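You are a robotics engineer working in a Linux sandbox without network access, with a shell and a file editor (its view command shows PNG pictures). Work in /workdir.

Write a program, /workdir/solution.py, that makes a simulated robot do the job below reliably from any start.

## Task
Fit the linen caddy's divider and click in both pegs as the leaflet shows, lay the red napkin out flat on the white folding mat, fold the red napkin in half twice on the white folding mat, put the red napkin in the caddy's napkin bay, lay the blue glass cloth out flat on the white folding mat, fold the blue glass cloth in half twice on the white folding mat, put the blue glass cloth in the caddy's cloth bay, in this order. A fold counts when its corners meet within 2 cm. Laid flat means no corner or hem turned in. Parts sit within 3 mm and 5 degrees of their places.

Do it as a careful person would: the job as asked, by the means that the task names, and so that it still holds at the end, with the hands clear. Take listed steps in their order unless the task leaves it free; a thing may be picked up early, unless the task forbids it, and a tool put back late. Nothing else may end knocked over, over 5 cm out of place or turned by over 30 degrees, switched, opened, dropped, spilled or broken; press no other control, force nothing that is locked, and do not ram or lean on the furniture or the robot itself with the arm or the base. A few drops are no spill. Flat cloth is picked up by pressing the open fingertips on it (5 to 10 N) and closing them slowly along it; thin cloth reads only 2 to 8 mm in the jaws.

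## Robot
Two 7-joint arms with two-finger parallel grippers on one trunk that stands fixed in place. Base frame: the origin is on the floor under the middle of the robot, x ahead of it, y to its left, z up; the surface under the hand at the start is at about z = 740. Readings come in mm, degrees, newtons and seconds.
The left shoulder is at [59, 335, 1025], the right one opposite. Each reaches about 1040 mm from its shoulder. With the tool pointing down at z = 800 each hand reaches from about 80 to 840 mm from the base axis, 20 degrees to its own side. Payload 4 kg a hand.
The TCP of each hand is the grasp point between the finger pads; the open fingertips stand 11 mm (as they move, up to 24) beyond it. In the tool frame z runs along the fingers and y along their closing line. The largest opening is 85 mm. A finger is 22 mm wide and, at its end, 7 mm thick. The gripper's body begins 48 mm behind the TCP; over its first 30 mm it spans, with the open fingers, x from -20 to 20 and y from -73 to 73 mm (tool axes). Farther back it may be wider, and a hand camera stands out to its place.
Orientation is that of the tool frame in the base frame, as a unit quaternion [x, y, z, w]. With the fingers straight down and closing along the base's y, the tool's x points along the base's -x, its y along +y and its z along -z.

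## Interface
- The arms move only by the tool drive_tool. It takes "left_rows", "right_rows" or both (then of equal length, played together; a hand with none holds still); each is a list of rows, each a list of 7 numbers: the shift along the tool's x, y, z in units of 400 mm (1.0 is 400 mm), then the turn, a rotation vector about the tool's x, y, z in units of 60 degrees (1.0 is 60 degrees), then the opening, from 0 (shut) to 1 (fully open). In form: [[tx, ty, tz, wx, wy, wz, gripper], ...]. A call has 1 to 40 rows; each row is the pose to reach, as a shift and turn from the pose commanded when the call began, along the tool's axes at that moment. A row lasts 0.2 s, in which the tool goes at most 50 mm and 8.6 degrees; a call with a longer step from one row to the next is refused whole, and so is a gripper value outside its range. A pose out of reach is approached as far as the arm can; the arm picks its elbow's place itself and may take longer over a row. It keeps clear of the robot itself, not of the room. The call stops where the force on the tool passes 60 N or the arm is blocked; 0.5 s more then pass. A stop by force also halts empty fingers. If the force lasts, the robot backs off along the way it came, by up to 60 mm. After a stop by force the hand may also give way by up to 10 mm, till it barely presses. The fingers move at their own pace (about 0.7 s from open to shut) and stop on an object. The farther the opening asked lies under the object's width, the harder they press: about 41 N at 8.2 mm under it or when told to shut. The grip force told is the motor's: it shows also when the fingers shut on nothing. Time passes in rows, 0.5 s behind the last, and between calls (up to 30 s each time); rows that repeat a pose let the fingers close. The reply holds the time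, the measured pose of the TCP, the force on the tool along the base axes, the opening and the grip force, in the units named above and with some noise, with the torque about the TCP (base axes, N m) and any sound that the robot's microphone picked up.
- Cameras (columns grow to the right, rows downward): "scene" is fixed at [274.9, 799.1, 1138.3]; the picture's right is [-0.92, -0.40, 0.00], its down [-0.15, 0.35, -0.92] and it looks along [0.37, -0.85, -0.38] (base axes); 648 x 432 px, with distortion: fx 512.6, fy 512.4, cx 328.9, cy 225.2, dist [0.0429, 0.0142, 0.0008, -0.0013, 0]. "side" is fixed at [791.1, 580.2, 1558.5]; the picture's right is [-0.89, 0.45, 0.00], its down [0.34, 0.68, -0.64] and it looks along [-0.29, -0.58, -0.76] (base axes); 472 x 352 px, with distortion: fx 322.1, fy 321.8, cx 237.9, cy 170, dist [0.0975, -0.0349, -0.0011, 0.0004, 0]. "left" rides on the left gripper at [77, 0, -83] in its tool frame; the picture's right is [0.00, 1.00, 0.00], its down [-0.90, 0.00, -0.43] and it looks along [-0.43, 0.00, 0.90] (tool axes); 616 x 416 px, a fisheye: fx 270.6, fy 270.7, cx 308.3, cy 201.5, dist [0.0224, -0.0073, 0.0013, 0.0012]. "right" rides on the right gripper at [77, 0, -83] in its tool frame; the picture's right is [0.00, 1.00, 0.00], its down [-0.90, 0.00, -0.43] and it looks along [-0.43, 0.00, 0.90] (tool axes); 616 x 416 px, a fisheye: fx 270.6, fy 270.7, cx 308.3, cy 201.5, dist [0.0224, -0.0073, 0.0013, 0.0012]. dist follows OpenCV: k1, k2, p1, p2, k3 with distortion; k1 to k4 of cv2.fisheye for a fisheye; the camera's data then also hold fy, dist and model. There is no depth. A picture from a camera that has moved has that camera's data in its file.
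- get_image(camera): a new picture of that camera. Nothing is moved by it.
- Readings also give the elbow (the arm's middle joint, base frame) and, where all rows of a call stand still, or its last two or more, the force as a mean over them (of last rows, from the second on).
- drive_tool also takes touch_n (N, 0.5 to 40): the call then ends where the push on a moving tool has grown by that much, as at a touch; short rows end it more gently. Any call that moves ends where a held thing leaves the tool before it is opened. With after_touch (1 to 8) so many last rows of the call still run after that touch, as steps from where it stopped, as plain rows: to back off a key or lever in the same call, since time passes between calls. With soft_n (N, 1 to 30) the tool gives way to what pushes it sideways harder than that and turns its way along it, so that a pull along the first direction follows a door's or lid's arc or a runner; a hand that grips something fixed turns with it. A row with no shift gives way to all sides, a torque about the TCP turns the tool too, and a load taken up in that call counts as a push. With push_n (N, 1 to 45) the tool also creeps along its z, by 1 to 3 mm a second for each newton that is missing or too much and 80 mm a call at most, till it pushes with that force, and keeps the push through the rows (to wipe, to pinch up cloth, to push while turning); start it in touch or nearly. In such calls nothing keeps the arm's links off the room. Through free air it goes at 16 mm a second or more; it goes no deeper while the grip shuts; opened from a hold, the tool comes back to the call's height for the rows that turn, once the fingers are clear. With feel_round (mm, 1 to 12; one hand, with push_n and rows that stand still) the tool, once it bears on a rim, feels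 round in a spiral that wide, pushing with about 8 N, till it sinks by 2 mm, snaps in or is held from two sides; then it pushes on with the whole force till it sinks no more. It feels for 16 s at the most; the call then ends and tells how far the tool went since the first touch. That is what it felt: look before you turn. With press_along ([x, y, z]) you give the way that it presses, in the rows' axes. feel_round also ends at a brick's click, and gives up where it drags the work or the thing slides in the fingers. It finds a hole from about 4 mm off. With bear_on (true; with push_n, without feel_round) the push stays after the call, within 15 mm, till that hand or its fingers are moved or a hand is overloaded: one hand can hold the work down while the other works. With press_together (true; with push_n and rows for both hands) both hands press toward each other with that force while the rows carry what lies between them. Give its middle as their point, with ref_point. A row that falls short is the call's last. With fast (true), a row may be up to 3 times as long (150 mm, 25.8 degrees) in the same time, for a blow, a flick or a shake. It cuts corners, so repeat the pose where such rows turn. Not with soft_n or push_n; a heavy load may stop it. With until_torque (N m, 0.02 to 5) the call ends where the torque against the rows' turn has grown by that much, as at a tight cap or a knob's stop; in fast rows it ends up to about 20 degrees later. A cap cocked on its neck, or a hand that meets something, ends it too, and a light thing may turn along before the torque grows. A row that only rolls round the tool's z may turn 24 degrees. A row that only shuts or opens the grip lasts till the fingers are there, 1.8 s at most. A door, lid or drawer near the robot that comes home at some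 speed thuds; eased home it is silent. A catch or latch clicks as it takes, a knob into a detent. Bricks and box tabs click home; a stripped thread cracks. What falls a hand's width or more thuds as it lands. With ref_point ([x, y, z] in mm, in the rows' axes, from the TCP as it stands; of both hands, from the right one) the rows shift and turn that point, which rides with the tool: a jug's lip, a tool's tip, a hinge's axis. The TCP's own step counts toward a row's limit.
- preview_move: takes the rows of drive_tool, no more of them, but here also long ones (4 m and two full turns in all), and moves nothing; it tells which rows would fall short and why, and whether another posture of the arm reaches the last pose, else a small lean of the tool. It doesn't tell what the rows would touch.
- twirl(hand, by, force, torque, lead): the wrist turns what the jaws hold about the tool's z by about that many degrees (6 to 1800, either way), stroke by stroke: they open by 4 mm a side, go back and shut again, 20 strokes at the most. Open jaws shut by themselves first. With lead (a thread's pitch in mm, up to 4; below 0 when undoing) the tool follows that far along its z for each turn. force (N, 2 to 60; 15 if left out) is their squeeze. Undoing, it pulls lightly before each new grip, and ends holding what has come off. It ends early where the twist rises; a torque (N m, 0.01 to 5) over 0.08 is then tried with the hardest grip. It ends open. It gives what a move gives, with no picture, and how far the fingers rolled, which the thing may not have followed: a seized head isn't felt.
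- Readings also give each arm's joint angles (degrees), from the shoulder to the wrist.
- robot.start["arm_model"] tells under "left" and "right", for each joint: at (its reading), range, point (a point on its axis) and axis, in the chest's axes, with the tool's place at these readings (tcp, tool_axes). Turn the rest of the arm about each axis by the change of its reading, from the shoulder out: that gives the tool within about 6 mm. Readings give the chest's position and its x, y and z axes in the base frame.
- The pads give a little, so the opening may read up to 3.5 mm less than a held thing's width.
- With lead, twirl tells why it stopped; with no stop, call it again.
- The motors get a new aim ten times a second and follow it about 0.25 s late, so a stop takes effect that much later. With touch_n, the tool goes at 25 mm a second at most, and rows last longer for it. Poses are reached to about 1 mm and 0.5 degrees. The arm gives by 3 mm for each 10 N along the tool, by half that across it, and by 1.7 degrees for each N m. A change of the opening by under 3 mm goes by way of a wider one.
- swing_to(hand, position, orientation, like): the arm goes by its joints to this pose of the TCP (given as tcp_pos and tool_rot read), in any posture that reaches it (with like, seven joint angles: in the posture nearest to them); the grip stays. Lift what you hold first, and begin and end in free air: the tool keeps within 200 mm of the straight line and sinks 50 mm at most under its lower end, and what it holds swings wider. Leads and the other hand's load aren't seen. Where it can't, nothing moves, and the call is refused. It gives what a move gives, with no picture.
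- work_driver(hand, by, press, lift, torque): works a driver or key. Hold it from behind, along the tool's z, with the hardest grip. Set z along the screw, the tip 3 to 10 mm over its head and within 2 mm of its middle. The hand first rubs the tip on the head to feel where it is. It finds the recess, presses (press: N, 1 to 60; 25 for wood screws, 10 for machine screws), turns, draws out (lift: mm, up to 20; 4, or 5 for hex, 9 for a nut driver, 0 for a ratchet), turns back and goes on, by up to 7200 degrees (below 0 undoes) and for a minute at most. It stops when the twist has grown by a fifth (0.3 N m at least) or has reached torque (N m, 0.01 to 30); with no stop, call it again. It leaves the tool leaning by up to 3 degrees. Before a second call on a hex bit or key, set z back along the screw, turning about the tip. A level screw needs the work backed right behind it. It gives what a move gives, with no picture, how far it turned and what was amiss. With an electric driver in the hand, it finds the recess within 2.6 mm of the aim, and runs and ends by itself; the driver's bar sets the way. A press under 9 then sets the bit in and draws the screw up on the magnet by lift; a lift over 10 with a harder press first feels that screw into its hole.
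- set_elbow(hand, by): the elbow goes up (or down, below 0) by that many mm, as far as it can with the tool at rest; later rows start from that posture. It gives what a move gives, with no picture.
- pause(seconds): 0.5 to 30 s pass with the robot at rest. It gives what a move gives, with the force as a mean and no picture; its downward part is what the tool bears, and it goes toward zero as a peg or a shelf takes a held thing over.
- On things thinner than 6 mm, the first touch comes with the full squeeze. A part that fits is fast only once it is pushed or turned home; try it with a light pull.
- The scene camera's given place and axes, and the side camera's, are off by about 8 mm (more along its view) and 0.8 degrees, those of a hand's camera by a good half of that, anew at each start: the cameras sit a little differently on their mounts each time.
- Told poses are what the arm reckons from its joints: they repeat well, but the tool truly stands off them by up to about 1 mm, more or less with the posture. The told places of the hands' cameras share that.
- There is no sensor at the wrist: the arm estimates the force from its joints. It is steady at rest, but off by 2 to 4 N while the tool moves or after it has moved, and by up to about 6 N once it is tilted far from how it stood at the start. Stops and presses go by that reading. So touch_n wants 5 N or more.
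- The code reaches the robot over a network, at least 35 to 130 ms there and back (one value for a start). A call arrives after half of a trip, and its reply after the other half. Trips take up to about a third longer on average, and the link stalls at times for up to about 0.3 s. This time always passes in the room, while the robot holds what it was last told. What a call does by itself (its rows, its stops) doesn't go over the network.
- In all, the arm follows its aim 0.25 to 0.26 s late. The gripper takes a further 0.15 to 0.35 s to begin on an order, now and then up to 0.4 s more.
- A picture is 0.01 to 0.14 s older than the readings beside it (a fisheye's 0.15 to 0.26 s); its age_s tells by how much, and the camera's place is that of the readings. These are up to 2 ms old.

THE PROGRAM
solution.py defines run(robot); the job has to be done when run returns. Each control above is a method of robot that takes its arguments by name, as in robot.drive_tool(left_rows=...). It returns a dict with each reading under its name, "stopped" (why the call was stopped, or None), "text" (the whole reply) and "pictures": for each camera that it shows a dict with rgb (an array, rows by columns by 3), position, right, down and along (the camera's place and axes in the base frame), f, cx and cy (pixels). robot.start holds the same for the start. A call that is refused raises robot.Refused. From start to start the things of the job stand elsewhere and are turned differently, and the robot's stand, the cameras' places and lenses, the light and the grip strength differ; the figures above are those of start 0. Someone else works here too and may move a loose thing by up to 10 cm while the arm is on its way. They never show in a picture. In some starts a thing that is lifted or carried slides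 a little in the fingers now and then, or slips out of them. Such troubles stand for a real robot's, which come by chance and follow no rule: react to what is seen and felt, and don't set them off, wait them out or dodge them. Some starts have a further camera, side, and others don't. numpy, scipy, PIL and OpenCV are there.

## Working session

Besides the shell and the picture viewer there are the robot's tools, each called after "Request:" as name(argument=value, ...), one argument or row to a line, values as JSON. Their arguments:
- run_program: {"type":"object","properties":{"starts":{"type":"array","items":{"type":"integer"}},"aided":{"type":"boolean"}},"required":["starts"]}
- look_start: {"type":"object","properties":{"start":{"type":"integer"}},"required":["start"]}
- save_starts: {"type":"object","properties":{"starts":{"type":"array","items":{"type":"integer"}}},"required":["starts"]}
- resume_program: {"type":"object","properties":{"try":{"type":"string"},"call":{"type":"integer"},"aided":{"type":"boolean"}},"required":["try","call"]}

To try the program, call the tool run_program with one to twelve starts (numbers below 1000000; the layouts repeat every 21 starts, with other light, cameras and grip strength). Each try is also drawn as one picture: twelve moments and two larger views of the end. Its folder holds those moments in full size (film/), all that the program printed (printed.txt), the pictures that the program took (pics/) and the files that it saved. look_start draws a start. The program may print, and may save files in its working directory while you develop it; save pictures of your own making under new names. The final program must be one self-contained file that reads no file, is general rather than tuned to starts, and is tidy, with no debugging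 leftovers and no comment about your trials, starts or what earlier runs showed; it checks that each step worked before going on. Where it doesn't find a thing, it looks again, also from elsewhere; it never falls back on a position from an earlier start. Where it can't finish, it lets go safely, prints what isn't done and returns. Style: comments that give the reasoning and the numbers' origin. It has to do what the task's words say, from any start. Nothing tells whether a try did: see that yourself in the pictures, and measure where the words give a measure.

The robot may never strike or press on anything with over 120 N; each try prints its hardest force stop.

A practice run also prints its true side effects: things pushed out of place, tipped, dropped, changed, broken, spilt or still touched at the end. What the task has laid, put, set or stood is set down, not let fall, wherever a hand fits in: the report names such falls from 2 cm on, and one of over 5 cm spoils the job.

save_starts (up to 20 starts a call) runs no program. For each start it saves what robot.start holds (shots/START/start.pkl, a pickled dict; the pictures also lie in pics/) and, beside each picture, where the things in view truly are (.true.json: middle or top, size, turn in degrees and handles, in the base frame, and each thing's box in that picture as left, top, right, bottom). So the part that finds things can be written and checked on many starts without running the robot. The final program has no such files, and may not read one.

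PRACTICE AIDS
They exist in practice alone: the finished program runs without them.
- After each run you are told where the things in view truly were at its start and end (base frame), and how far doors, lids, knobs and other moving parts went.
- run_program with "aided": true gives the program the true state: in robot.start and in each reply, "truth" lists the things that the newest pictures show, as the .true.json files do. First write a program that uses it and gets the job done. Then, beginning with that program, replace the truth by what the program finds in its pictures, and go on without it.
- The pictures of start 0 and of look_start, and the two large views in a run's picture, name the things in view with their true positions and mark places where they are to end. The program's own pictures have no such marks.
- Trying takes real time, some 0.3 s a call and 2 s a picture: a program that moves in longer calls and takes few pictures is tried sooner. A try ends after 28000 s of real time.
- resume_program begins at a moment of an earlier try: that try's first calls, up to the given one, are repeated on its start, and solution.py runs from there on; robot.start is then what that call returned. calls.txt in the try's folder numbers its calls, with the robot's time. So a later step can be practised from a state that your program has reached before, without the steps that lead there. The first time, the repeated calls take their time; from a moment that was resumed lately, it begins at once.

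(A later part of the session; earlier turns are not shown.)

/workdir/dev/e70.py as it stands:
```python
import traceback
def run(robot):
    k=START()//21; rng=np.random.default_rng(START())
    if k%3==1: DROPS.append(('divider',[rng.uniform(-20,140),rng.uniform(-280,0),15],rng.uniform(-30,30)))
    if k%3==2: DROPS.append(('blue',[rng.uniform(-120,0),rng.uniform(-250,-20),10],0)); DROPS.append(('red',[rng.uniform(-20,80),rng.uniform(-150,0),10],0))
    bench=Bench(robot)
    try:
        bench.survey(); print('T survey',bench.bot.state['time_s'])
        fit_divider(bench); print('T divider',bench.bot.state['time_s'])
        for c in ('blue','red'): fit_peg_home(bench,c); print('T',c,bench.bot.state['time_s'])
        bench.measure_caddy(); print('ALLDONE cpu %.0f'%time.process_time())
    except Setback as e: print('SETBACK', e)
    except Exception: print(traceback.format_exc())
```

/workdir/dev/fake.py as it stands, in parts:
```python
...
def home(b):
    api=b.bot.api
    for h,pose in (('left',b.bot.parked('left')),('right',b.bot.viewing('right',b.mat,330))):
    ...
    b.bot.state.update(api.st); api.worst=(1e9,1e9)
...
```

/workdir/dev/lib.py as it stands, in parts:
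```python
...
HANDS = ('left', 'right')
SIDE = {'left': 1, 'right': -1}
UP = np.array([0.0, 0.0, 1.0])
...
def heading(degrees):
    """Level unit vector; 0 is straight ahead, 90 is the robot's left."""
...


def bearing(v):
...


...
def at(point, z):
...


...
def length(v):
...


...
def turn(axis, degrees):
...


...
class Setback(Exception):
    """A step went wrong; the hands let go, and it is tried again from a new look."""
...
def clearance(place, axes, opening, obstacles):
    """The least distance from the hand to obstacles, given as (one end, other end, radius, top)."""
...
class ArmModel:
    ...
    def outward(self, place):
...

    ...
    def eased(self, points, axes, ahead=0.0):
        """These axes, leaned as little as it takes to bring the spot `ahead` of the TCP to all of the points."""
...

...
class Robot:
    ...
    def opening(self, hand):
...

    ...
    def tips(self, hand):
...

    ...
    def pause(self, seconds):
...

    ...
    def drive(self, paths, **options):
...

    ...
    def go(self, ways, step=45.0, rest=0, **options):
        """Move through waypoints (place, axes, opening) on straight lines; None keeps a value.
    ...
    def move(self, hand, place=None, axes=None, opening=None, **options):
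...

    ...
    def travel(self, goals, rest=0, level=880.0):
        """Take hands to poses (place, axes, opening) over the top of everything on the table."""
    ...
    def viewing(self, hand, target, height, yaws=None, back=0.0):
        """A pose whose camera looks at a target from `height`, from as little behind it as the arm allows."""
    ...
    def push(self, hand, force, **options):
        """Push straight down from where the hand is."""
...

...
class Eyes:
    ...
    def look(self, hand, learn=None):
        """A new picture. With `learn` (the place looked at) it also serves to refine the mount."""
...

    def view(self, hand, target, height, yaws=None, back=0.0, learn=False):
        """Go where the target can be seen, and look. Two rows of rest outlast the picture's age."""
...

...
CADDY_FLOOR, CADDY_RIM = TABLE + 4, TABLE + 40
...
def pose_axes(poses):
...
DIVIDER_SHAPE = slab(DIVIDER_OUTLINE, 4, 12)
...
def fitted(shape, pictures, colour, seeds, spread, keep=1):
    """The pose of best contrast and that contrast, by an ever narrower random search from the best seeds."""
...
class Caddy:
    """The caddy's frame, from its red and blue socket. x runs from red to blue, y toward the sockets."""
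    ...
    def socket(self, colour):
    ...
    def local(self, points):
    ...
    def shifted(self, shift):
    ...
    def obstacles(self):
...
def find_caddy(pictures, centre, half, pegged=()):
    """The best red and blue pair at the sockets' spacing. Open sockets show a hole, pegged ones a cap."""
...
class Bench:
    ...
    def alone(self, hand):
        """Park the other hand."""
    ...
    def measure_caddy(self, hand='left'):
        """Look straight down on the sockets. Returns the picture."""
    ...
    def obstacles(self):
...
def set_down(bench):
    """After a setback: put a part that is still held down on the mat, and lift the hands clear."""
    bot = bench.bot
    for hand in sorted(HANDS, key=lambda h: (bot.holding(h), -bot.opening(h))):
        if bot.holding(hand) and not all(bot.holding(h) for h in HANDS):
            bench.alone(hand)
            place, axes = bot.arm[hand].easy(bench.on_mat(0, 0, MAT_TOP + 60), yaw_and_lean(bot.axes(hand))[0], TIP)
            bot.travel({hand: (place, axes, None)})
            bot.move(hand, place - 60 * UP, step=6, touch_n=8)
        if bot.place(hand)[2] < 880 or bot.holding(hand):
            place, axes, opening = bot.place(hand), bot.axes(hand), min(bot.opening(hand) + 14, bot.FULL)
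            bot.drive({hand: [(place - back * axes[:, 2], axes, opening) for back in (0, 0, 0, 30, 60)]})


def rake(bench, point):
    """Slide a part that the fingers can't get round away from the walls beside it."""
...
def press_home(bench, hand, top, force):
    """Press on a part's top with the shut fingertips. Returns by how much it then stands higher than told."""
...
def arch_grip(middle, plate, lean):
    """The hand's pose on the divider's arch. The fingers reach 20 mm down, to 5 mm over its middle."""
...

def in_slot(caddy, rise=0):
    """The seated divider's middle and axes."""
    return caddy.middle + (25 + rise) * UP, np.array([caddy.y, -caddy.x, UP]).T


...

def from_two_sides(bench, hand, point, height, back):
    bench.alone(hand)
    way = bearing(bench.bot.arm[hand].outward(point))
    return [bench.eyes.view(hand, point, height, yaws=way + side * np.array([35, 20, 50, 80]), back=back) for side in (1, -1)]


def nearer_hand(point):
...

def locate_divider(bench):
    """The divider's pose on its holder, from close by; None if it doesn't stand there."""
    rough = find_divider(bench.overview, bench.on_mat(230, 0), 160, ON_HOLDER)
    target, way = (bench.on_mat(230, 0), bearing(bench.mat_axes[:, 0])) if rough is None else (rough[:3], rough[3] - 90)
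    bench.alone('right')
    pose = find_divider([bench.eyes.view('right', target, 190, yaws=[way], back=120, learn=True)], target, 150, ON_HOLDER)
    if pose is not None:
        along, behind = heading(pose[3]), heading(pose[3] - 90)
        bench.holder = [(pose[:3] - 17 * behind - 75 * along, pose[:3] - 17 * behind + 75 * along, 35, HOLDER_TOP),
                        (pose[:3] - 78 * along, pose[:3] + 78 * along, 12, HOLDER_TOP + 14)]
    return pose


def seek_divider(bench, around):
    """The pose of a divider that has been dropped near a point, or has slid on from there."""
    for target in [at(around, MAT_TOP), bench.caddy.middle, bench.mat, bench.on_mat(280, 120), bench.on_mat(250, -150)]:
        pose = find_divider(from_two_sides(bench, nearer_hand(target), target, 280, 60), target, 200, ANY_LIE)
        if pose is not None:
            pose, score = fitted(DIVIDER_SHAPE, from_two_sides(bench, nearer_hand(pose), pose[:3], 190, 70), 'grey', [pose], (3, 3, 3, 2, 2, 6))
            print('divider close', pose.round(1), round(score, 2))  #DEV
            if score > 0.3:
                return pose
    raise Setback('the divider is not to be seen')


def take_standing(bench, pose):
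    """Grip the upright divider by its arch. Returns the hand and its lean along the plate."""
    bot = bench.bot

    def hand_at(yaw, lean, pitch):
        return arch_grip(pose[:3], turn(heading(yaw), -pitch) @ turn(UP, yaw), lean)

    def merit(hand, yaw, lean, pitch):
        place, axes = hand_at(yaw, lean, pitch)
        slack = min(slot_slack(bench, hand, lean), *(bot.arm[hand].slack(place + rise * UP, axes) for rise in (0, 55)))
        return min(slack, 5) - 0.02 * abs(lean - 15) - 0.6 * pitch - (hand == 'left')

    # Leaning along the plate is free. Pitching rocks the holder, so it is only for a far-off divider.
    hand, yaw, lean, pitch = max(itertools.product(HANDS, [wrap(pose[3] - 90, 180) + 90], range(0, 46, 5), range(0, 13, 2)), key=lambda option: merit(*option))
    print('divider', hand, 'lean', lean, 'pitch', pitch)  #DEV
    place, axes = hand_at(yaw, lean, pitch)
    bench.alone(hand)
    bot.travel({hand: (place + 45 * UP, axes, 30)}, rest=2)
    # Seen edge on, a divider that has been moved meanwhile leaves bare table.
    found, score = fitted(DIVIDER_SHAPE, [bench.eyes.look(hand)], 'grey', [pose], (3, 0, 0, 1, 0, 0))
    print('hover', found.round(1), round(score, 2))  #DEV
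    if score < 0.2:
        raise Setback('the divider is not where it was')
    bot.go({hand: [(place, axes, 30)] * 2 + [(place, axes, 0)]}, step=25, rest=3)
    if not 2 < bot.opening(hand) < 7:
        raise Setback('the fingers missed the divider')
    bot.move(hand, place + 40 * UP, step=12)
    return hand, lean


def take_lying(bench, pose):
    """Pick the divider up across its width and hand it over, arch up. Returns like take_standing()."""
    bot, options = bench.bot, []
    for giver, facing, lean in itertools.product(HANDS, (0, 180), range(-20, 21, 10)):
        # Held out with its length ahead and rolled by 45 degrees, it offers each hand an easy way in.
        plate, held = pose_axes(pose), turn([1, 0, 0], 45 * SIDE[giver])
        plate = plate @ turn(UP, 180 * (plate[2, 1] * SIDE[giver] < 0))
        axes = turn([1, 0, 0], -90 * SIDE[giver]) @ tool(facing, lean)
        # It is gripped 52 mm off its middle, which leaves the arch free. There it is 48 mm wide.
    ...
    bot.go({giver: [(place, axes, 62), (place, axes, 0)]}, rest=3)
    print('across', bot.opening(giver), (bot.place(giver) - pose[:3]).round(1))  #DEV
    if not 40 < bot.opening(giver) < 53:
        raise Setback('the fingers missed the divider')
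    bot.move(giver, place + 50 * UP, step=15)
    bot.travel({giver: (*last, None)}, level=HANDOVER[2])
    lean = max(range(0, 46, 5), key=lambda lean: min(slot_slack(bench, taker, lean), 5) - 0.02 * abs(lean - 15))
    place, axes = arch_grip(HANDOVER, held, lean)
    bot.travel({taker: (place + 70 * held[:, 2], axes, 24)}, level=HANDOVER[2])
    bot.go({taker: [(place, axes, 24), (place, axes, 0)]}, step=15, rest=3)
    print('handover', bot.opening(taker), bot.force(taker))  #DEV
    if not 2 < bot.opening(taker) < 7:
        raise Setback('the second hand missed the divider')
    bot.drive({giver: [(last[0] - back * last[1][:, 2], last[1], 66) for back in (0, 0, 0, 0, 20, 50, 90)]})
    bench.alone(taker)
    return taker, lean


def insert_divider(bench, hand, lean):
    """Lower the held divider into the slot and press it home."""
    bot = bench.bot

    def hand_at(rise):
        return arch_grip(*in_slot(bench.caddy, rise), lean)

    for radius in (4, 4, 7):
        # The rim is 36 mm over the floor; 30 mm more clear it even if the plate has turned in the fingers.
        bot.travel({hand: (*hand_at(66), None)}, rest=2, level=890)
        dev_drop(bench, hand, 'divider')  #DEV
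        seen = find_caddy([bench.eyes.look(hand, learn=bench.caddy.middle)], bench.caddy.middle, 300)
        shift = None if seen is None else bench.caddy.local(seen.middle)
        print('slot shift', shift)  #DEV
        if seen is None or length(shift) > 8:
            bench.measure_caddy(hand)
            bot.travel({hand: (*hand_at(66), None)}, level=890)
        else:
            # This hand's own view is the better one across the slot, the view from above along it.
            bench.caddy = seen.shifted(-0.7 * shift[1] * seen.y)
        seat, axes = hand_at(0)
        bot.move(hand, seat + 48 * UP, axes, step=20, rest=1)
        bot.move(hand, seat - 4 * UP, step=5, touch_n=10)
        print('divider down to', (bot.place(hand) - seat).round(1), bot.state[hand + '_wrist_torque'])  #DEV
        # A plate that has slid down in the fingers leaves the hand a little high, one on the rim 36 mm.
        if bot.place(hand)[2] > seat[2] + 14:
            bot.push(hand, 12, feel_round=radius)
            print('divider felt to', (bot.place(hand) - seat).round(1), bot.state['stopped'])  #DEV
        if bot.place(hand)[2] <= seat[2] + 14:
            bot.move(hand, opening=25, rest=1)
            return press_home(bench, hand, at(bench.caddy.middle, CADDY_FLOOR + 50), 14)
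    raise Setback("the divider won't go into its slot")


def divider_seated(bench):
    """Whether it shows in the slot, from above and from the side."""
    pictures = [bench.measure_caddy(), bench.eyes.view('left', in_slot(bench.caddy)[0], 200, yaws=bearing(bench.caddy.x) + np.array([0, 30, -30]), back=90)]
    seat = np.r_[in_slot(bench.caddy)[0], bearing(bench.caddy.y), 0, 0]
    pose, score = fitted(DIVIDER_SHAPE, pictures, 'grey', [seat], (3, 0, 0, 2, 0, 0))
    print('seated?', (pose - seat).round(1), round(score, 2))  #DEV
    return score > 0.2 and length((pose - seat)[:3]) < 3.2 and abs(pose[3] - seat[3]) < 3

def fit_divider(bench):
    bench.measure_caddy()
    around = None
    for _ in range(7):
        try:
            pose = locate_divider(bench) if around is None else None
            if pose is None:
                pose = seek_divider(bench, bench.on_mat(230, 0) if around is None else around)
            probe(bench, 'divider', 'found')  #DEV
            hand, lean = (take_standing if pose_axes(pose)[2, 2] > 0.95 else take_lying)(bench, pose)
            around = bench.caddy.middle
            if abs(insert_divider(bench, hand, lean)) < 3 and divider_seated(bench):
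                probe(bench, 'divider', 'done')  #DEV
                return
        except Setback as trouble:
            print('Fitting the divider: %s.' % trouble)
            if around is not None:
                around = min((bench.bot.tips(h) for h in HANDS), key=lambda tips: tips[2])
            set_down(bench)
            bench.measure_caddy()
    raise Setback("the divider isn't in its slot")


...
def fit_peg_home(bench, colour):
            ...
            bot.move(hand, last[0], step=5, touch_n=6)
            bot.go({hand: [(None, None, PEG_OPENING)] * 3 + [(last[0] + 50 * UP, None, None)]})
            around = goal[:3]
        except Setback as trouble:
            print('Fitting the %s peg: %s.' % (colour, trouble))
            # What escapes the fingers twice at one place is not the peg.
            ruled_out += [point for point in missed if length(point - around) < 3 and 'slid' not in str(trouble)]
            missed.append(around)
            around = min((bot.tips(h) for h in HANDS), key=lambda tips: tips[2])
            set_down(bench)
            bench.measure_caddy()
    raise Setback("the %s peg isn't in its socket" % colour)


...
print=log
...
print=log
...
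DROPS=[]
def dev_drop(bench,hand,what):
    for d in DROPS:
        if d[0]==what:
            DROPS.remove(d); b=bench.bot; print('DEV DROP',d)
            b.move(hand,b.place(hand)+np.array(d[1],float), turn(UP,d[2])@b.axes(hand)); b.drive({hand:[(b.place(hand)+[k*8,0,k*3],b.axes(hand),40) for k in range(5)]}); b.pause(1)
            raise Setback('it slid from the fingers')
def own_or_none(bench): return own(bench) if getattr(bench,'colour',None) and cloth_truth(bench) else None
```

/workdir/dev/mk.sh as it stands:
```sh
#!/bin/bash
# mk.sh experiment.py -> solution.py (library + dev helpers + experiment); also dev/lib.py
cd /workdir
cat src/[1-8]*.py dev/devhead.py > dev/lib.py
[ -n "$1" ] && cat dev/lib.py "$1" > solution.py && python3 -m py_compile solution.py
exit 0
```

```bash
cd /workdir; python3 - <<'E'
s=open('src/79_parts.py').read()
a=s.index("def in_slot(caddy, rise=0):"); b=s.index("def locate_divider(bench):")
s=s[:a]+'''def in_slot(caddy, rise=0, shift=0, tilt=0):
    """The divider's middle and axes over its seat. A tilt turns it about the bottom corner that comes lowest."""
    plate, corner = np.array([caddy.y, -caddy.x, UP]).T, np.array([np.copysign(94, tilt), 0, -25])
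    tilted = plate @ turn([0, 1, 0], tilt)
    return caddy.middle + (25 + rise) * UP + shift * caddy.y + (plate - tilted) @ corner, tilted


def slot_slack(bench, hand, lean, tilt=0):
    return min(bench.bot.arm[hand].slack(*arch_grip(*in_slot(bench.caddy, *pose), lean)) for pose in ((0,), (55,), (40, 0, tilt)))


def from_two_sides(bench, point, height, back):
    """Two pictures of a point, by the hand that gets at it more easily."""
    def yaws(hand):
        return [bearing(bench.bot.arm[hand].outward(point)) + side * np.array([35, 20, 50, 80]) for side in (1, -1)]

    def merit(hand):
        slack = min(bench.bot.arm[hand].slack(*bench.bot.viewing(hand, point, height, each, back)[:2]) for each in yaws(hand))
        return min(slack, 15) + 5 * (SIDE[hand] * point[1] > 0)

    hand = max(HANDS, key=merit)
    bench.alone(hand)
    return [bench.eyes.view(hand, point, height, yaws=each, back=back) for each in yaws(hand)]


'''+s[b:]
s=s.replace("from_two_sides(bench, nearer_hand(target), ","from_two_sides(bench, ").replace("from_two_sides(bench, nearer_hand(pose), ","from_two_sides(bench, ")
s=s.replace("""            if score > 0.3:
                return pose
    raise Setback('the divider is not to be seen')""","""            if score > 0.5:
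                return pose
    raise Setback('the divider is not to be seen')""")
a=s.index("def take_standing(bench, pose):"); b=s.index("def take_lying(bench, pose):")
s=s[:a]+'''def take_standing(bench, pose):
    """Grip the upright divider by its arch. Returns the hand and its lean along the plate."""
    bot = bench.bot
    plate = pose_axes(pose) @ turn(UP, 180 * (heading(pose[3]) @ bench.caddy.y < 0))

    def hand_at(lean, pitch):
        return arch_grip(pose[:3], plate @ turn([1, 0, 0], -pitch), lean)

    def merit(hand, lean, pitch):
        place, axes = hand_at(lean, pitch)
        slack = min(slot_slack(bench, hand, lean), *(bot.arm[hand].slack(place + rise * UP, axes) for rise in (0, 55)))
        return min(slack, 5) - 0.02 * abs(lean - 15) - 0.6 * pitch - (hand == 'left')

    # Leaning along the plate is free. Pitching rocks the holder, so it is only for a far-off divider.
    hand, lean, pitch = max(itertools.product(HANDS, range(-20, 46, 5), range(0, 13, 2)), key=lambda option: merit(*option))
    print('divider', hand, 'lean', lean, 'pitch', pitch, 'merit %.0f' % merit(hand, lean, pitch))  #DEV
    place, axes = hand_at(lean, pitch)
    if clearance(place, axes, 22, bench.caddy.obstacles()[:4]) < 0:
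        rake(bench, pose[:3] + 25 * UP)
        raise Setback('the fingers could not get round the divider')
    bench.alone(hand)
    bot.travel({hand: (place + 45 * UP, axes, 22)}, rest=2)
    # Seen edge on, a divider that has been moved meanwhile leaves bare table.
    found, score = fitted(DIVIDER_SHAPE, [bench.eyes.look(hand)], 'grey', [pose], (3, 0, 0, 1, 0, 0))
    print('hover', found.round(1), round(score, 2))  #DEV
    if score < 0.2:
        raise Setback('the divider is not where it was')
    bot.go({hand: [(place, axes, 22)] * 2 + [(place, axes, 0)]}, step=25, rest=3)
    if not 2 < bot.opening(hand) < 7:
        raise Setback('the fingers missed the divider')
    bot.move(hand, place + 45 * UP, step=12)
    return hand, lean


'''+s[b:]
a=s.index("def insert_divider(bench, hand, lean):"); b=s.index("def fit_divider(bench):")
s=s[:a]+'''def insert_divider(bench, hand, lean):
    """Lower the held divider into the slot and press it home."""
    bot = bench.bot

    def hand_at(*pose):
        return *arch_grip(*in_slot(bench.caddy, *pose), lean), None

    # The rim is 36 mm over the floor; 30 mm more clear it even if the plate has turned in the fingers.
    bot.travel({hand: hand_at(66)}, rest=2, level=890)
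    dev_drop(bench, hand, 'divider')  #DEV
    seen = find_caddy([bench.eyes.look(hand, learn=bench.caddy.middle)], bench.caddy.middle, 300)
    print('slot shift', seen and bench.caddy.local(seen.middle))  #DEV
    if seen is None or length(seen.middle - bench.caddy.middle) > 8:
        bench.measure_caddy(hand)
        bot.travel({hand: hand_at(66)}, level=890)
    else:
        bench.caddy = Caddy(*((seen.socket(colour) + bench.caddy.socket(colour)) / 2 for colour in ('red', 'blue')))
    # The plate has only 2 mm of play at each end, less than the cameras are sure of. So one end dips
    # in first and goes up to its wall, which the light caddy yields to; then the other end must fit.
    end = 1 if slot_slack(bench, hand, lean, 7) > -3 else -1
    bot.go({hand: [hand_at(44, -3.5 * end, 7 * end)]}, step=20, rest=1)
    bot.go({hand: [hand_at(27, -3.5 * end, 7 * end), hand_at(27, 6.5 * end, 7 * end), hand_at(27, 5 * end, 0),
                   hand_at(-4, 4.5 * end, 0)]}, step=5, touch_n=10)
    seat = hand_at(0, 4.5 * end)[0]
    print('divider end', end, 'down to', (bot.place(hand) - seat).round(1), bot.state[hand + '_wrist_torque'])  #DEV
    # A plate that has slid down in the fingers leaves the hand a little high, one on the rim 18 mm or more.
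    if bot.place(hand)[2] > seat[2] + 10:
        bot.push(hand, 10, feel_round=4)
        print('divider felt to', (bot.place(hand) - seat).round(1), bot.state['stopped'])  #DEV
        if bot.place(hand)[2] > seat[2] + 10:
            raise Setback("the divider won't go into its slot")
    bot.move(hand, opening=25, rest=1)
    bench.caddy = bench.caddy.shifted(at(bot.place(hand) - hand_at(0)[0], 0))
    return press_home(bench, hand, at(bench.caddy.middle, CADDY_FLOOR + 50), 14)


def divider_seated(bench):
    """Whether it shows in the slot from above; beside the slot's ribs it would be 6 mm off."""
    cam = bench.measure_caddy()
    seat = np.r_[in_slot(bench.caddy)[0], bearing(bench.caddy.y), 0, 0]
    pose, score = fitted(DIVIDER_SHAPE, [cam], 'grey', [seat], (3, 0, 0, 2, 0, 0))
    print('seated?', (pose - seat).round(1), round(score, 2))  #DEV
    return score > 0.35 and length((pose - seat)[:3]) + 1.6 * abs(pose[3] - seat[3]) < 4.5


'''+s[b:]
s=s.replace("(take_standing if pose_axes(pose)[2, 2] > 0.95 else take_lying)","(take_standing if pose_axes(pose)[2, 2] > 0.88 else take_lying)")
s=s.replace("if abs(insert_divider(bench, hand, lean)) < 3 and divider_seated(bench):","if insert_divider(bench, hand, lean) < 3 and divider_seated(bench):")
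s=s.replace("""            if around is not None:
                around = min((bench.bot.tips(h) for h in HANDS), key=lambda tips: tips[2])
            set_down(bench)
            bench.measure_caddy()
""","""            lost = set_down(bench)
            around = None if around is None else lost
            bench.measure_caddy()
""")
s=s.replace("""            around = min((bot.tips(h) for h in HANDS), key=lambda tips: tips[2])
            set_down(bench)
""","""            around = set_down(bench)
""")
s=s.replace('''    """After a setback: put a part that is still held down on the mat, and lift the hands clear."""
    bot = bench.bot
''','''    """After a setback: put a part that is still held down on the mat, and lift the hands clear.

    Returns where the part is likely to be."""
    bot = bench.bot
    around = min((bot.tips(h) for h in HANDS), key=lambda tips: tips[2])
''')
s=s.replace("""            bot.move(hand, place - 60 * UP, step=6, touch_n=8)
""","""            bot.move(hand, place - 60 * UP, step=6, touch_n=8)
            around = bot.tips(hand)
""")
s=s.replace("""for back in (0, 0, 0, 30, 60)]})
""","""for back in (0, 0, 0, 30, 60)]})
    return around
""")
s=s.replace("    bot.travel({taker: (place + 70","    print('   taker lean', lean)  #DEV\n    bot.travel({taker: (place + 70")
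open('src/79_parts.py','w').write(s)
s=open('dev/devhead.py').read()
s+='''
def dev_drop(bench,hand,what):
    for d in DROPS:
        if d[0]==what:
            DROPS.remove(d); b=bench.bot; print('DEV DROP',d)
            p=b.place(hand)+np.array(d[1],float); R=b.arm[hand].eased([p],turn([0,1,0],d[3] if len(d)>3 else 0)@turn(UP,d[2])@b.axes(hand))
            b.move(hand,p,R); b.drive({hand:[(b.place(hand)+[-k*8,0,k*3],b.axes(hand),40) for k in range(5)]}); b.pause(1)
            raise Setback('it slid from the fingers')
'''
open('dev/devhead.py','w').write(s)
s=open('dev/e70.py').read()
s=s.replace("DROPS.append(('divider',[rng.uniform(-20,140),rng.uniform(-280,0),15],rng.uniform(-30,30)))","DROPS.append(('divider',[rng.uniform(-100,60),rng.uniform(-280,0),15],rng.uniform(-30,30),rng.choice([0,25,-20])))")
open('dev/e70.py','w').write(s)
E
grep -n "nearer_hand" src/*.py; dev/mk.sh dev/e70.py; python3 - <<'E'
exec(open('/workdir/dev/lib.py').read()); print=_print
c=Caddy(np.array([400,360,780.]),np.array([600,360,780.]))
for p in ((0,),(27,3,7),(27,3,-7)):
    m,R=in_slot(c,*p); print(m,m+R@[94,0,-25],m+R@[-94,0,-25])
print(turn(heading(90),-10)@turn(UP,90)-turn(UP,90)@turn([1,0,0],-10))
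E
```

```text
[500.  249.3 769. ] [500.  343.3 744. ] [500.  155.3 744. ]
[500.  256.  807.3] [500.  346.3 771. ] [500.  159.7 793.9]
[500.  248.6 807.3] [500.  344.9 793.9] [500.  158.3 771. ]
[[-0.  0. -0.]
 [ 0.  0. -0.]
 [ 0.  0.  0.]]
```

Request:
run_program(
  starts=[2016,2042,2068,2090,2117,2122,2146,2170,2196,2240,2266,2193],
  aided=true,
)

```text
start 2016: the program ran to its end; ended at 278 s after 117 calls; force stops 0; side effects: none; picture: runs/071_start2016/film.png
truly, at the start (base frame, mm): caddy divider middle [737.0, -29.0, 779.0], turned -86.0 degrees; red marker peg middle [802.0, -79.0, 754.0], turned -17.0 degrees; blue marker peg middle [627.0, -157.0, 756.0], turned 151.0 degrees; red napkin middle [448.0, -328.0, 759.0], its own corners [[470.0, -340.0, 741.0], [373.0, -248.0, 741.0], [367.0, -292.0, 741.0], [442.0, -376.0, 741.0]], 25% lying open; white folding mat top [498.0, -35.0, 742.0], turned 90.0 degrees; caddy's napkin bay top [439.0, 253.0, 744.0], turned 90.0 degrees; blue glass cloth middle [591.0, -462.0, 762.0], its own corners [[521.0, -461.0, 743.0], [561.0, -524.0, 741.0], [643.0, -514.0, 741.0], [577.0, -440.0, 741.0]], 23% lying open; caddy's cloth bay top [635.0, 253.0, 744.0], turned 90.0 degrees; linen caddy middle [537.0, 266.0, 760.0], turned 0.0 degrees; parts holder middle [720.0, -30.0, 754.0], turned -86.0 degrees
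truly, at the end (base frame, mm): caddy divider middle [537.0, 258.0, 769.0], turned -90.0 degrees; red marker peg middle [436.0, 370.0, 786.0], turned 28.0 degrees; blue marker peg middle [636.0, 370.0, 786.0], turned 169.0 degrees; red napkin middle [448.0, -328.0, 759.0], its own corners [[470.0, -340.0, 741.0], [373.0, -248.0, 741.0], [367.0, -292.0, 741.0], [442.0, -376.0, 741.0]], 25% lying open; white folding mat top [498.0, -35.0, 742.0], turned 90.0 degrees; caddy's napkin bay top [438.0, 259.0, 744.0], turned 90.0 degrees; blue glass cloth middle [591.0, -462.0, 762.0], its own corners [[521.0, -461.0, 743.0], [561.0, -524.0, 741.0], [643.0, -514.0, 741.0], [577.0, -440.0, 741.0]], 23% lying open; caddy's cloth bay top [634.0, 259.0, 744.0], turned 90.0 degrees; linen caddy middle [536.0, 272.0, 760.0], turned 0.0 degrees; test strip case middle [564.0, 545.0, 748.0], turned 5.0 degrees; descaler carton middle [439.0, 540.0, 749.0], turned -4.0 degrees; brown mailer right inner wall middle [462.0, 652.0, 741.0], turned to 0.0 degrees (shut 90.0, open 0.0); brown mailer right wall top middle [462.0, 689.0, 741.0], turned to 0.0 degrees (shut 90.0, open 0.0); parts holder middle [720.0, -30.0, 754.0], turned -86.0 degrees; brown mailer right outer wall middle [462.0, 727.0, 741.0], turned to -0.0 degrees (shut 90.0, open 0.0)
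truly, parts that move: brown mailer right inner wall turns from 90 (shut) to 0 (open) degrees: 0 at the start, 0 to 0 on the way, 0 at the end; brown mailer right wall top turns from 90 (shut) to 0 (open) degrees: 0 at the start, 0 to 0 on the way, 0 at the end; brown mailer right outer wall turns from 90 (shut) to 0 (open) degrees: -0 at the start, -0 to -0 on the way, -0 at the end; brown mailer right back ear turns from 90 (shut) to 0 (open) degrees: 0 at the start, 0 to 0 on the way, 0 at the end; brown mailer right front ear turns from 90 (shut) to 0 (open) degrees: -0 at the start, -0 to -0 on the way, -0 at the end; brown mailer right lid wing turns from 90 (shut) to 0 (open) degrees: 0 at the start, 0 to 0 on the way, 0 at the end; brown mailer back wall turns from 90 (shut) to 0 (open) degrees: -0 at the start, -0 to -0 on the way, -0 at the end

start 2042: the program ran to its end; ended at 305 s after 125 calls; force stops 0; side effects: none; picture: runs/071_start2042/film.png
truly, at the start (base frame, mm): caddy divider middle [771.0, -146.0, 779.0], turned -90.0 degrees; red marker peg middle [860.0, -223.0, 754.0], turned 11.0 degrees; blue marker peg middle [665.0, -257.0, 756.0], turned -57.0 degrees; red napkin middle [498.0, -478.0, 759.0], its own corners [[520.0, -490.0, 741.0], [423.0, -398.0, 741.0], [417.0, -442.0, 741.0], [492.0, -526.0, 741.0]], 25% lying open; white folding mat top [548.0, -185.0, 742.0], turned 90.0 degrees; caddy's napkin bay top [489.0, 103.0, 744.0], turned 90.0 degrees; blue glass cloth middle [641.0, -612.0, 762.0], its own corners [[571.0, -611.0, 743.0], [611.0, -674.0, 741.0], [693.0, -664.0, 741.0], [627.0, -590.0, 741.0]], 23% lying open; caddy's cloth bay top [685.0, 103.0, 744.0], turned 90.0 degrees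; linen caddy middle [587.0, 116.0, 760.0], turned 0.0 degrees
truly, at the end (base frame, mm): caddy divider middle [589.0, 108.0, 769.0], turned -90.0 degrees; red marker peg middle [488.0, 220.0, 786.0], turned 41.0 degrees; blue marker peg middle [688.0, 219.0, 786.0], turned -58.0 degrees; red napkin middle [498.0, -478.0, 759.0], its own corners [[520.0, -490.0, 741.0], [423.0, -398.0, 741.0], [417.0, -442.0, 741.0], [492.0, -526.0, 741.0]], 25% lying open; white folding mat top [548.0, -185.0, 742.0], turned 90.0 degrees; caddy's napkin bay top [490.0, 109.0, 744.0], turned 90.0 degrees; blue glass cloth middle [641.0, -612.0, 762.0], its own corners [[571.0, -611.0, 743.0], [611.0, -674.0, 741.0], [693.0, -664.0, 741.0], [627.0, -590.0, 741.0]], 23% lying open; caddy's cloth bay top [686.0, 108.0, 744.0], turned 90.0 degrees; test strip case middle [614.0, 395.0, 748.0], turned 5.0 degrees; linen caddy middle [588.0, 121.0, 760.0], turned 0.0 degrees; descaler carton middle [489.0, 390.0, 749.0], turned -4.0 degrees; brown mailer right inner wall middle [512.0, 502.0, 741.0], turned to 0.0 degrees (shut 90.0, open 0.0); brown mailer right wall top middle [512.0, 539.0, 741.0], turned to 0.0 degrees (shut 90.0, open 0.0); brown mailer right outer wall middle [512.0, 577.0, 741.0], turned to -0.0 degrees (shut 90.0, open 0.0); brown mailer right front ear middle [425.0, 591.0, 741.0], turned to -0.0 degrees (shut 90.0, open 0.0)
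truly, parts that move: brown mailer right inner wall turns from 90 (shut) to 0 (open) degrees: 0 at the start, 0 to 0 on the way, 0 at the end; brown mailer right wall top turns from 90 (shut) to 0 (open) degrees: 0 at the start, 0 to 0 on the way, 0 at the end; brown mailer right outer wall turns from 90 (shut) to 0 (open) degrees: -0 at the start, -0 to -0 on the way, -0 at the end; brown mailer right back ear turns from 90 (shut) to 0 (open) degrees: 0 at the start, 0 to 0 on the way, 0 at the end; brown mailer right lid wing turns from 90 (shut) to 0 (open) degrees: 0 at the start, 0 to 0 on the way, 0 at the end; brown mailer right front ear turns from 90 (shut) to 0 (open) degrees: -0 at the start, -0 to -0 on the way, -0 at the end; brown mailer front wall turns from 90 (shut) to 0 (open) degrees: 0 at the start, 0 to 0 on the way, 0 at the end; brown mailer lid turns from 90 (shut) to 0 (open) degrees: -0 at the start, -0 to -0 on the way, -0 at the end

start 2068: the program ran to its end; ended at 660 s after 284 calls; force stops 0; side effects: none; picture: runs/071_start2068/film.png
truly, at the start (base frame, mm): caddy divider middle [820.0, -143.0, 779.0], turned -88.0 degrees; red marker peg middle [867.0, -1.0, 754.0], turned -16.0 degrees; blue marker peg middle [627.0, -164.0, 756.0], turned 10.0 degrees; red napkin middle [548.0, -378.0, 759.0], its own corners [[570.0, -390.0, 741.0], [472.0, -298.0, 741.0], [467.0, -342.0, 741.0], [542.0, -427.0, 741.0]], 25% lying open; white folding mat top [597.0, -85.0, 742.0], turned 90.0 degrees; caddy's napkin bay top [539.0, 203.0, 744.0], turned 90.0 degrees; blue glass cloth middle [691.0, -512.0, 762.0], its own corners [[621.0, -511.0, 743.0], [660.0, -574.0, 741.0], [742.0, -564.0, 741.0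], [677.0, -490.0, 741.0]], 23% lying open; caddy's cloth bay top [735.0, 203.0, 744.0], turned 90.0 degrees; linen caddy middle [637.0, 215.0, 760.0], turned 0.0 degrees
truly, at the end (base frame, mm): caddy divider middle [637.0, 202.0, 769.0], turned -90.0 degrees; red marker peg middle [537.0, 313.0, 786.0], turned 170.0 degrees; blue marker peg middle [737.0, 313.0, 786.0], turned -35.0 degrees; red napkin middle [548.0, -378.0, 759.0], its own corners [[570.0, -390.0, 741.0], [472.0, -298.0, 741.0], [467.0, -342.0, 741.0], [542.0, -427.0, 741.0]], 25% lying open; white folding mat top [597.0, -85.0, 742.0], turned 90.0 degrees; caddy's napkin bay top [539.0, 202.0, 744.0], turned 90.0 degrees; blue glass cloth middle [691.0, -512.0, 762.0], its own corners [[621.0, -511.0, 743.0], [660.0, -574.0, 741.0], [742.0, -564.0, 741.0], [677.0, -490.0, 741.0]], 23% lying open; caddy's cloth bay top [735.0, 202.0, 744.0], turned 90.0 degrees; test strip case middle [664.0, 495.0, 748.0], turned 5.0 degrees; linen caddy middle [637.0, 215.0, 760.0], turned 0.0 degrees; descaler carton middle [539.0, 490.0, 749.0], turned -4.0 degrees; brown mailer right inner wall middle [562.0, 602.0, 741.0], turned to 0.0 degrees (shut 90.0, open 0.0); brown mailer right wall top middle [562.0, 639.0, 741.0], turned to 0.0 degrees (shut 90.0, open 0.0); brown mailer right outer wall middle [562.0, 677.0, 741.0], turned to -0.0 degrees (shut 90.0, open 0.0); brown mailer right back ear middle [649.0, 691.0, 741.0], turned to 0.0 degrees (shut 90.0, open 0.0); brown mailer right lid wing middle [737.0, 697.0, 741.0], turned to 0.0 degrees (shut 90.0, open 0.0)
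truly, parts that move: brown mailer right inner wall turns from 90 (shut) to 0 (open) degrees: 0 at the start, 0 to 0 on the way, 0 at the end; brown mailer right wall top turns from 90 (shut) to 0 (open) degrees: 0 at the start, 0 to 0 on the way, 0 at the end; brown mailer right outer wall turns from 90 (shut) to 0 (open) degrees: -0 at the start, -0 to -0 on the way, -0 at the end; brown mailer right back ear turns from 90 (shut) to 0 (open) degrees: 0 at the start, 0 to 0 on the way, 0 at the end; brown mailer right lid wing turns from 90 (shut) to 0 (open) degrees: 0 at the start, 0 to 0 on the way, 0 at the end; brown mailer right front ear turns from 90 (shut) to 0 (open) degrees: -0 at the start, -0 to -0 on the way, -0 at the end; brown mailer front wall turns from 90 (shut) to 0 (open) degrees: 0 at the start, 0 to 0 on the way, 0 at the end

start 2090: the program ran to its end; ended at 239 s after 107 calls; force stops 0; side effects: none; picture: runs/071_start2090/film.png
truly, at the start (base frame, mm): caddy divider middle [825.0, -35.0, 779.0], turned -90.0 degrees; red marker peg middle [662.0, -164.0, 756.0], turned -58.0 degrees; blue marker peg middle [897.0, 54.0, 754.0], turned -162.0 degrees; red napkin middle [548.0, -328.0, 759.0], its own corners [[570.0, -340.0, 741.0], [473.0, -248.0, 741.0], [467.0, -292.0, 741.0], [542.0, -376.0, 741.0]], 25% lying open; white folding mat top [598.0, -35.0, 742.0], turned 90.0 degrees; caddy's napkin bay top [539.0, 253.0, 744.0], turned 90.0 degrees; blue glass cloth middle [691.0, -461.0, 762.0], its own corners [[621.0, -461.0, 743.0], [661.0, -524.0, 741.0], [743.0, -514.0, 741.0], [677.0, -440.0, 741.0]], 23% lying open; caddy's cloth bay top [735.0, 253.0, 744.0], turned 90.0 degrees; linen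 caddy middle [637.0, 266.0, 760.0], turned 0.0 degrees
truly, at the end (base frame, mm): caddy divider middle [638.0, 257.0, 769.0], turned -90.0 degrees; red marker peg middle [538.0, 369.0, 786.0], turned -58.0 degrees; blue marker peg middle [738.0, 369.0, 786.0], turned -44.0 degrees; red napkin middle [548.0, -328.0, 759.0], its own corners [[570.0, -340.0, 741.0], [473.0, -248.0, 741.0], [467.0, -292.0, 741.0], [542.0, -376.0, 741.0]], 25% lying open; white folding mat top [598.0, -35.0, 742.0], turned 90.0 degrees; caddy's napkin bay top [540.0, 258.0, 744.0], turned 90.0 degrees; blue glass cloth middle [691.0, -461.0, 762.0], its own corners [[621.0, -461.0, 743.0], [661.0, -524.0, 741.0], [743.0, -514.0, 741.0], [677.0, -440.0, 741.0]], 23% lying open; caddy's cloth bay top [736.0, 258.0, 744.0], turned 90.0 degrees; linen caddy middle [638.0, 271.0, 760.0], turned 0.0 degrees; test strip case middle [664.0, 545.0, 748.0], turned 5.0 degrees; descaler carton middle [539.0, 540.0, 749.0], turned -4.0 degrees; brown mailer right inner wall middle [562.0, 652.0, 741.0], turned to 0.0 degrees (shut 90.0, open 0.0); brown mailer right wall top middle [562.0, 689.0, 741.0], turned to 0.0 degrees (shut 90.0, open 0.0); parts holder middle [813.0, -35.0, 754.0], turned -90.0 degrees; brown mailer right outer wall middle [562.0, 727.0, 741.0], turned to -0.0 degrees (shut 90.0, open 0.0)
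truly, parts that move: brown mailer right inner wall turns from 90 (shut) to 0 (open) degrees: 0 at the start, 0 to 0 on the way, 0 at the end; brown mailer right wall top turns from 90 (shut) to 0 (open) degrees: 0 at the start, 0 to 0 on the way, 0 at the end; brown mailer right outer wall turns from 90 (shut) to 0 (open) degrees: -0 at the start, -0 to -0 on the way, -0 at the end; brown mailer right front ear turns from 90 (shut) to 0 (open) degrees: -0 at the start, -0 to -0 on the way, -0 at the end; brown mailer right back ear turns from 90 (shut) to 0 (open) degrees: 0 at the start, 0 to 0 on the way, 0 at the end; brown mailer right lid wing turns from 90 (shut) to 0 (open) degrees: 0 at the start, 0 to 0 on the way, 0 at the end; brown mailer back wall turns from 90 (shut) to 0 (open) degrees: -0 at the start, -0 to -0 on the way, -0 at the end

start 2117: the program ran to its end; ended at 282 s after 118 calls; force stops 0; side effects: none; picture: runs/071_start2117/film.png
truly, at the start (base frame, mm): caddy divider middle [777.0, -136.0, 779.0], turned -93.0 degrees; red marker peg middle [601.0, -160.0, 756.0], turned 90.0 degrees; blue marker peg middle [607.0, -221.0, 756.0], turned -49.0 degrees; red napkin middle [498.0, -428.0, 759.0], its own corners [[520.0, -440.0, 741.0], [423.0, -348.0, 741.0], [417.0, -392.0, 741.0], [492.0, -476.0, 741.0]], 25% lying open; white folding mat top [548.0, -135.0, 742.0], turned 90.0 degrees; caddy's napkin bay top [489.0, 153.0, 744.0], turned 90.0 degrees; blue glass cloth middle [641.0, -562.0, 762.0], its own corners [[571.0, -561.0, 743.0], [611.0, -624.0, 741.0], [693.0, -614.0, 741.0], [627.0, -540.0, 741.0]], 23% lying open; caddy's cloth bay top [685.0, 153.0, 744.0], turned 90.0 degrees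; linen caddy middle [587.0, 166.0, 760.0], turned 0.0 degrees; parts holder middle [760.0, -135.0, 754.0], turned -93.0 degrees
truly, at the end (base frame, mm): caddy divider middle [587.0, 159.0, 769.0], turned -90.0 degrees; red marker peg middle [487.0, 269.0, 786.0], turned -50.0 degrees; blue marker peg middle [687.0, 269.0, 786.0], turned -4.0 degrees; red napkin middle [498.0, -428.0, 759.0], its own corners [[520.0, -440.0, 741.0], [423.0, -348.0, 741.0], [417.0, -392.0, 741.0], [492.0, -476.0, 741.0]], 25% lying open; white folding mat top [548.0, -135.0, 742.0], turned 90.0 degrees; caddy's napkin bay top [489.0, 158.0, 744.0], turned 90.0 degrees; blue glass cloth middle [641.0, -562.0, 762.0], its own corners [[571.0, -561.0, 743.0], [611.0, -624.0, 741.0], [693.0, -614.0, 741.0], [627.0, -540.0, 741.0]], 23% lying open; caddy's cloth bay top [685.0, 158.0, 744.0], turned 90.0 degrees; test strip case middle [614.0, 445.0, 748.0], turned 5.0 degrees; linen caddy middle [587.0, 171.0, 760.0], turned 0.0 degrees; descaler carton middle [489.0, 440.0, 749.0], turned -4.0 degrees; brown mailer right inner wall middle [512.0, 552.0, 741.0], turned to 0.0 degrees (shut 90.0, open 0.0)
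truly, parts that move: brown mailer right inner wall turns from 90 (shut) to 0 (open) degrees: 0 at the start, 0 to 0 on the way, 0 at the end; brown mailer right wall top turns from 90 (shut) to 0 (open) degrees: 0 at the start, 0 to 0 on the way, 0 at the end; brown mailer right outer wall turns from 90 (shut) to 0 (open) degrees: -0 at the start, -0 to -0 on the way, -0 at the end; brown mailer right back ear turns from 90 (shut) to 0 (open) degrees: 0 at the start, 0 to 0 on the way, 0 at the end; brown mailer right lid wing turns from 90 (shut) to 0 (open) degrees: 0 at the start, 0 to 0 on the way, 0 at the end; brown mailer right front ear turns from 90 (shut) to 0 (open) degrees: -0 at the start, -0 to -0 on the way, -0 at the end

start 2122: the program ran to its end; ended at 346 s after 141 calls; force stops 0; side effects: none; picture: runs/071_start2122/film.png
truly, at the start (base frame, mm): caddy divider middle [625.0, -135.0, 779.0], turned -90.0 degrees; red marker peg middle [500.0, -258.0, 756.0], turned -87.0 degrees; blue marker peg middle [430.0, -168.0, 756.0], turned 79.0 degrees; red napkin middle [348.0, -428.0, 759.0], its own corners [[370.0, -440.0, 741.0], [272.0, -348.0, 741.0], [267.0, -392.0, 741.0], [342.0, -477.0, 741.0]], 25% lying open; white folding mat top [397.0, -135.0, 742.0], turned 90.0 degrees; caddy's napkin bay top [339.0, 153.0, 744.0], turned 90.0 degrees; blue glass cloth middle [491.0, -562.0, 762.0], its own corners [[421.0, -561.0, 743.0], [460.0, -624.0, 741.0], [542.0, -614.0, 741.0], [477.0, -540.0, 741.0]], 23% lying open; caddy's cloth bay top [535.0, 153.0, 744.0], turned 90.0 degrees; linen caddy middle [437.0, 165.0, 760.0], turned 0.0 degrees; parts holder middle [608.0, -135.0, 754.0], turned -90.0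 degrees
truly, at the end (base frame, mm): caddy divider middle [438.0, 158.0, 769.0], turned -90.0 degrees; red marker peg middle [338.0, 270.0, 786.0], turned -132.0 degrees; blue marker peg middle [538.0, 269.0, 786.0], turned 134.0 degrees; red napkin middle [348.0, -428.0, 759.0], its own corners [[370.0, -440.0, 741.0], [272.0, -348.0, 741.0], [267.0, -392.0, 741.0], [342.0, -477.0, 741.0]], 25% lying open; white folding mat top [397.0, -135.0, 742.0], turned 90.0 degrees; caddy's napkin bay top [340.0, 159.0, 744.0], turned 90.0 degrees; blue glass cloth middle [491.0, -562.0, 762.0], its own corners [[421.0, -561.0, 743.0], [460.0, -624.0, 741.0], [542.0, -614.0, 741.0], [477.0, -540.0, 741.0]], 23% lying open; caddy's cloth bay top [536.0, 158.0, 744.0], turned 90.0 degrees; test strip case middle [464.0, 445.0, 748.0], turned 5.0 degrees; linen caddy middle [438.0, 171.0, 760.0], turned 0.0 degrees; descaler carton middle [339.0, 440.0, 749.0], turned -4.0 degrees; brown mailer right inner wall middle [362.0, 552.0, 741.0], turned to 0.0 degrees (shut 90.0, open 0.0); brown mailer right wall top middle [362.0, 589.0, 741.0], turned to 0.0 degrees (shut 90.0, open 0.0); brown mailer right outer wall middle [362.0, 627.0, 741.0], turned to -0.0 degrees (shut 90.0, open 0.0); brown mailer right back ear middle [449.0, 641.0, 741.0], turned to 0.0 degrees (shut 90.0, open 0.0); brown mailer right lid wing middle [537.0, 647.0, 741.0], turned to 0.0 degrees (shut 90.0, open 0.0)
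truly, parts that move: brown mailer right inner wall turns from 90 (shut) to 0 (open) degrees: 0 at the start, 0 to 0 on the way, 0 at the end; brown mailer right wall top turns from 90 (shut) to 0 (open) degrees: 0 at the start, 0 to 0 on the way, 0 at the end; brown mailer right outer wall turns from 90 (shut) to 0 (open) degrees: -0 at the start, -0 to -0 on the way, -0 at the end; brown mailer right back ear turns from 90 (shut) to 0 (open) degrees: 0 at the start, 0 to 0 on the way, 0 at the end; brown mailer right lid wing turns from 90 (shut) to 0 (open) degrees: 0 at the start, 0 to 0 on the way, 0 at the end; brown mailer right front ear turns from 90 (shut) to 0 (open) degrees: -0 at the start, -0 to -0 on the way, -0 at the end; brown mailer back wall turns from 90 (shut) to 0 (open) degrees: -0 at the start, -0 to -0 on the way, -0 at the end

start 2146: the program ran to its end; ended at 181 s after 77 calls; force stops 0; side effects: none; picture: runs/071_start2146/film.png
truly, at the start (base frame, mm): caddy divider middle [725.0, -135.0, 779.0], turned -90.0 degrees; red marker peg middle [612.0, -267.0, 756.0], turned 0.0 degrees; blue marker peg middle [779.0, 4.0, 754.0], turned -92.0 degrees; red napkin middle [448.0, -428.0, 759.0], its own corners [[470.0, -440.0, 741.0], [373.0, -348.0, 741.0], [367.0, -392.0, 741.0], [442.0, -476.0, 741.0]], 25% lying open; white folding mat top [498.0, -135.0, 742.0], turned 90.0 degrees; caddy's napkin bay top [439.0, 153.0, 744.0], turned 90.0 degrees; blue glass cloth middle [591.0, -562.0, 762.0], its own corners [[521.0, -561.0, 743.0], [561.0, -624.0, 741.0], [643.0, -614.0, 741.0], [577.0, -540.0, 741.0]], 23% lying open; caddy's cloth bay top [635.0, 153.0, 744.0], turned 90.0 degrees; brown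 mailer right inner wall middle [462.0, 552.0, 741.0], turned to 0.0 degrees (shut 90.0, open 0.0); descaler carton middle [439.0, 440.0, 749.0], turned -4.0 degrees; test strip case middle [564.0, 445.0, 748.0], turned 5.0 degrees; brown mailer right wall top middle [462.0, 589.0, 741.0], turned to 0.0 degrees (shut 90.0, open 0.0); brown mailer right outer wall middle [462.0, 627.0, 741.0], turned to -0.0 degrees (shut 90.0, open 0.0); brown mailer right back ear middle [549.0, 641.0, 741.0], turned to 0.0 degrees (shut 90.0, open 0.0); brown mailer right front ear middle [375.0, 641.0, 741.0], turned to -0.0 degrees (shut 90.0, open 0.0); brown mailer right lid wing middle [637.0, 648.0, 741.0], turned to 0.0 degrees (shut 90.0, open 0.0)
truly, at the end (base frame, mm): caddy divider middle [539.0, 155.0, 769.0], turned -90.0 degrees; red marker peg middle [438.0, 267.0, 786.0], turned 60.0 degrees; blue marker peg middle [638.0, 266.0, 786.0], turned -76.0 degrees; red napkin middle [448.0, -428.0, 759.0], its own corners [[470.0, -440.0, 741.0], [373.0, -348.0, 741.0], [367.0, -392.0, 741.0], [442.0, -476.0, 741.0]], 25% lying open; white folding mat top [498.0, -135.0, 742.0], turned 90.0 degrees; caddy's napkin bay top [440.0, 156.0, 744.0], turned 90.0 degrees; blue glass cloth middle [591.0, -562.0, 762.0], its own corners [[521.0, -561.0, 743.0], [561.0, -624.0, 741.0], [643.0, -614.0, 741.0], [577.0, -540.0, 741.0]], 23% lying open; caddy's cloth bay top [636.0, 156.0, 744.0], turned 90.0 degrees; test strip case middle [564.0, 445.0, 748.0], turned 5.0 degrees; linen caddy middle [538.0, 168.0, 760.0], turned 0.0 degrees; descaler carton middle [439.0, 440.0, 749.0], turned -4.0 degrees; brown mailer right inner wall middle [462.0, 552.0, 741.0], turned to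 0.0 degrees (shut 90.0, open 0.0); brown mailer right wall top middle [462.0, 589.0, 741.0], turned to 0.0 degrees (shut 90.0, open 0.0); brown mailer right outer wall middle [462.0, 627.0, 741.0], turned to -0.0 degrees (shut 90.0, open 0.0)
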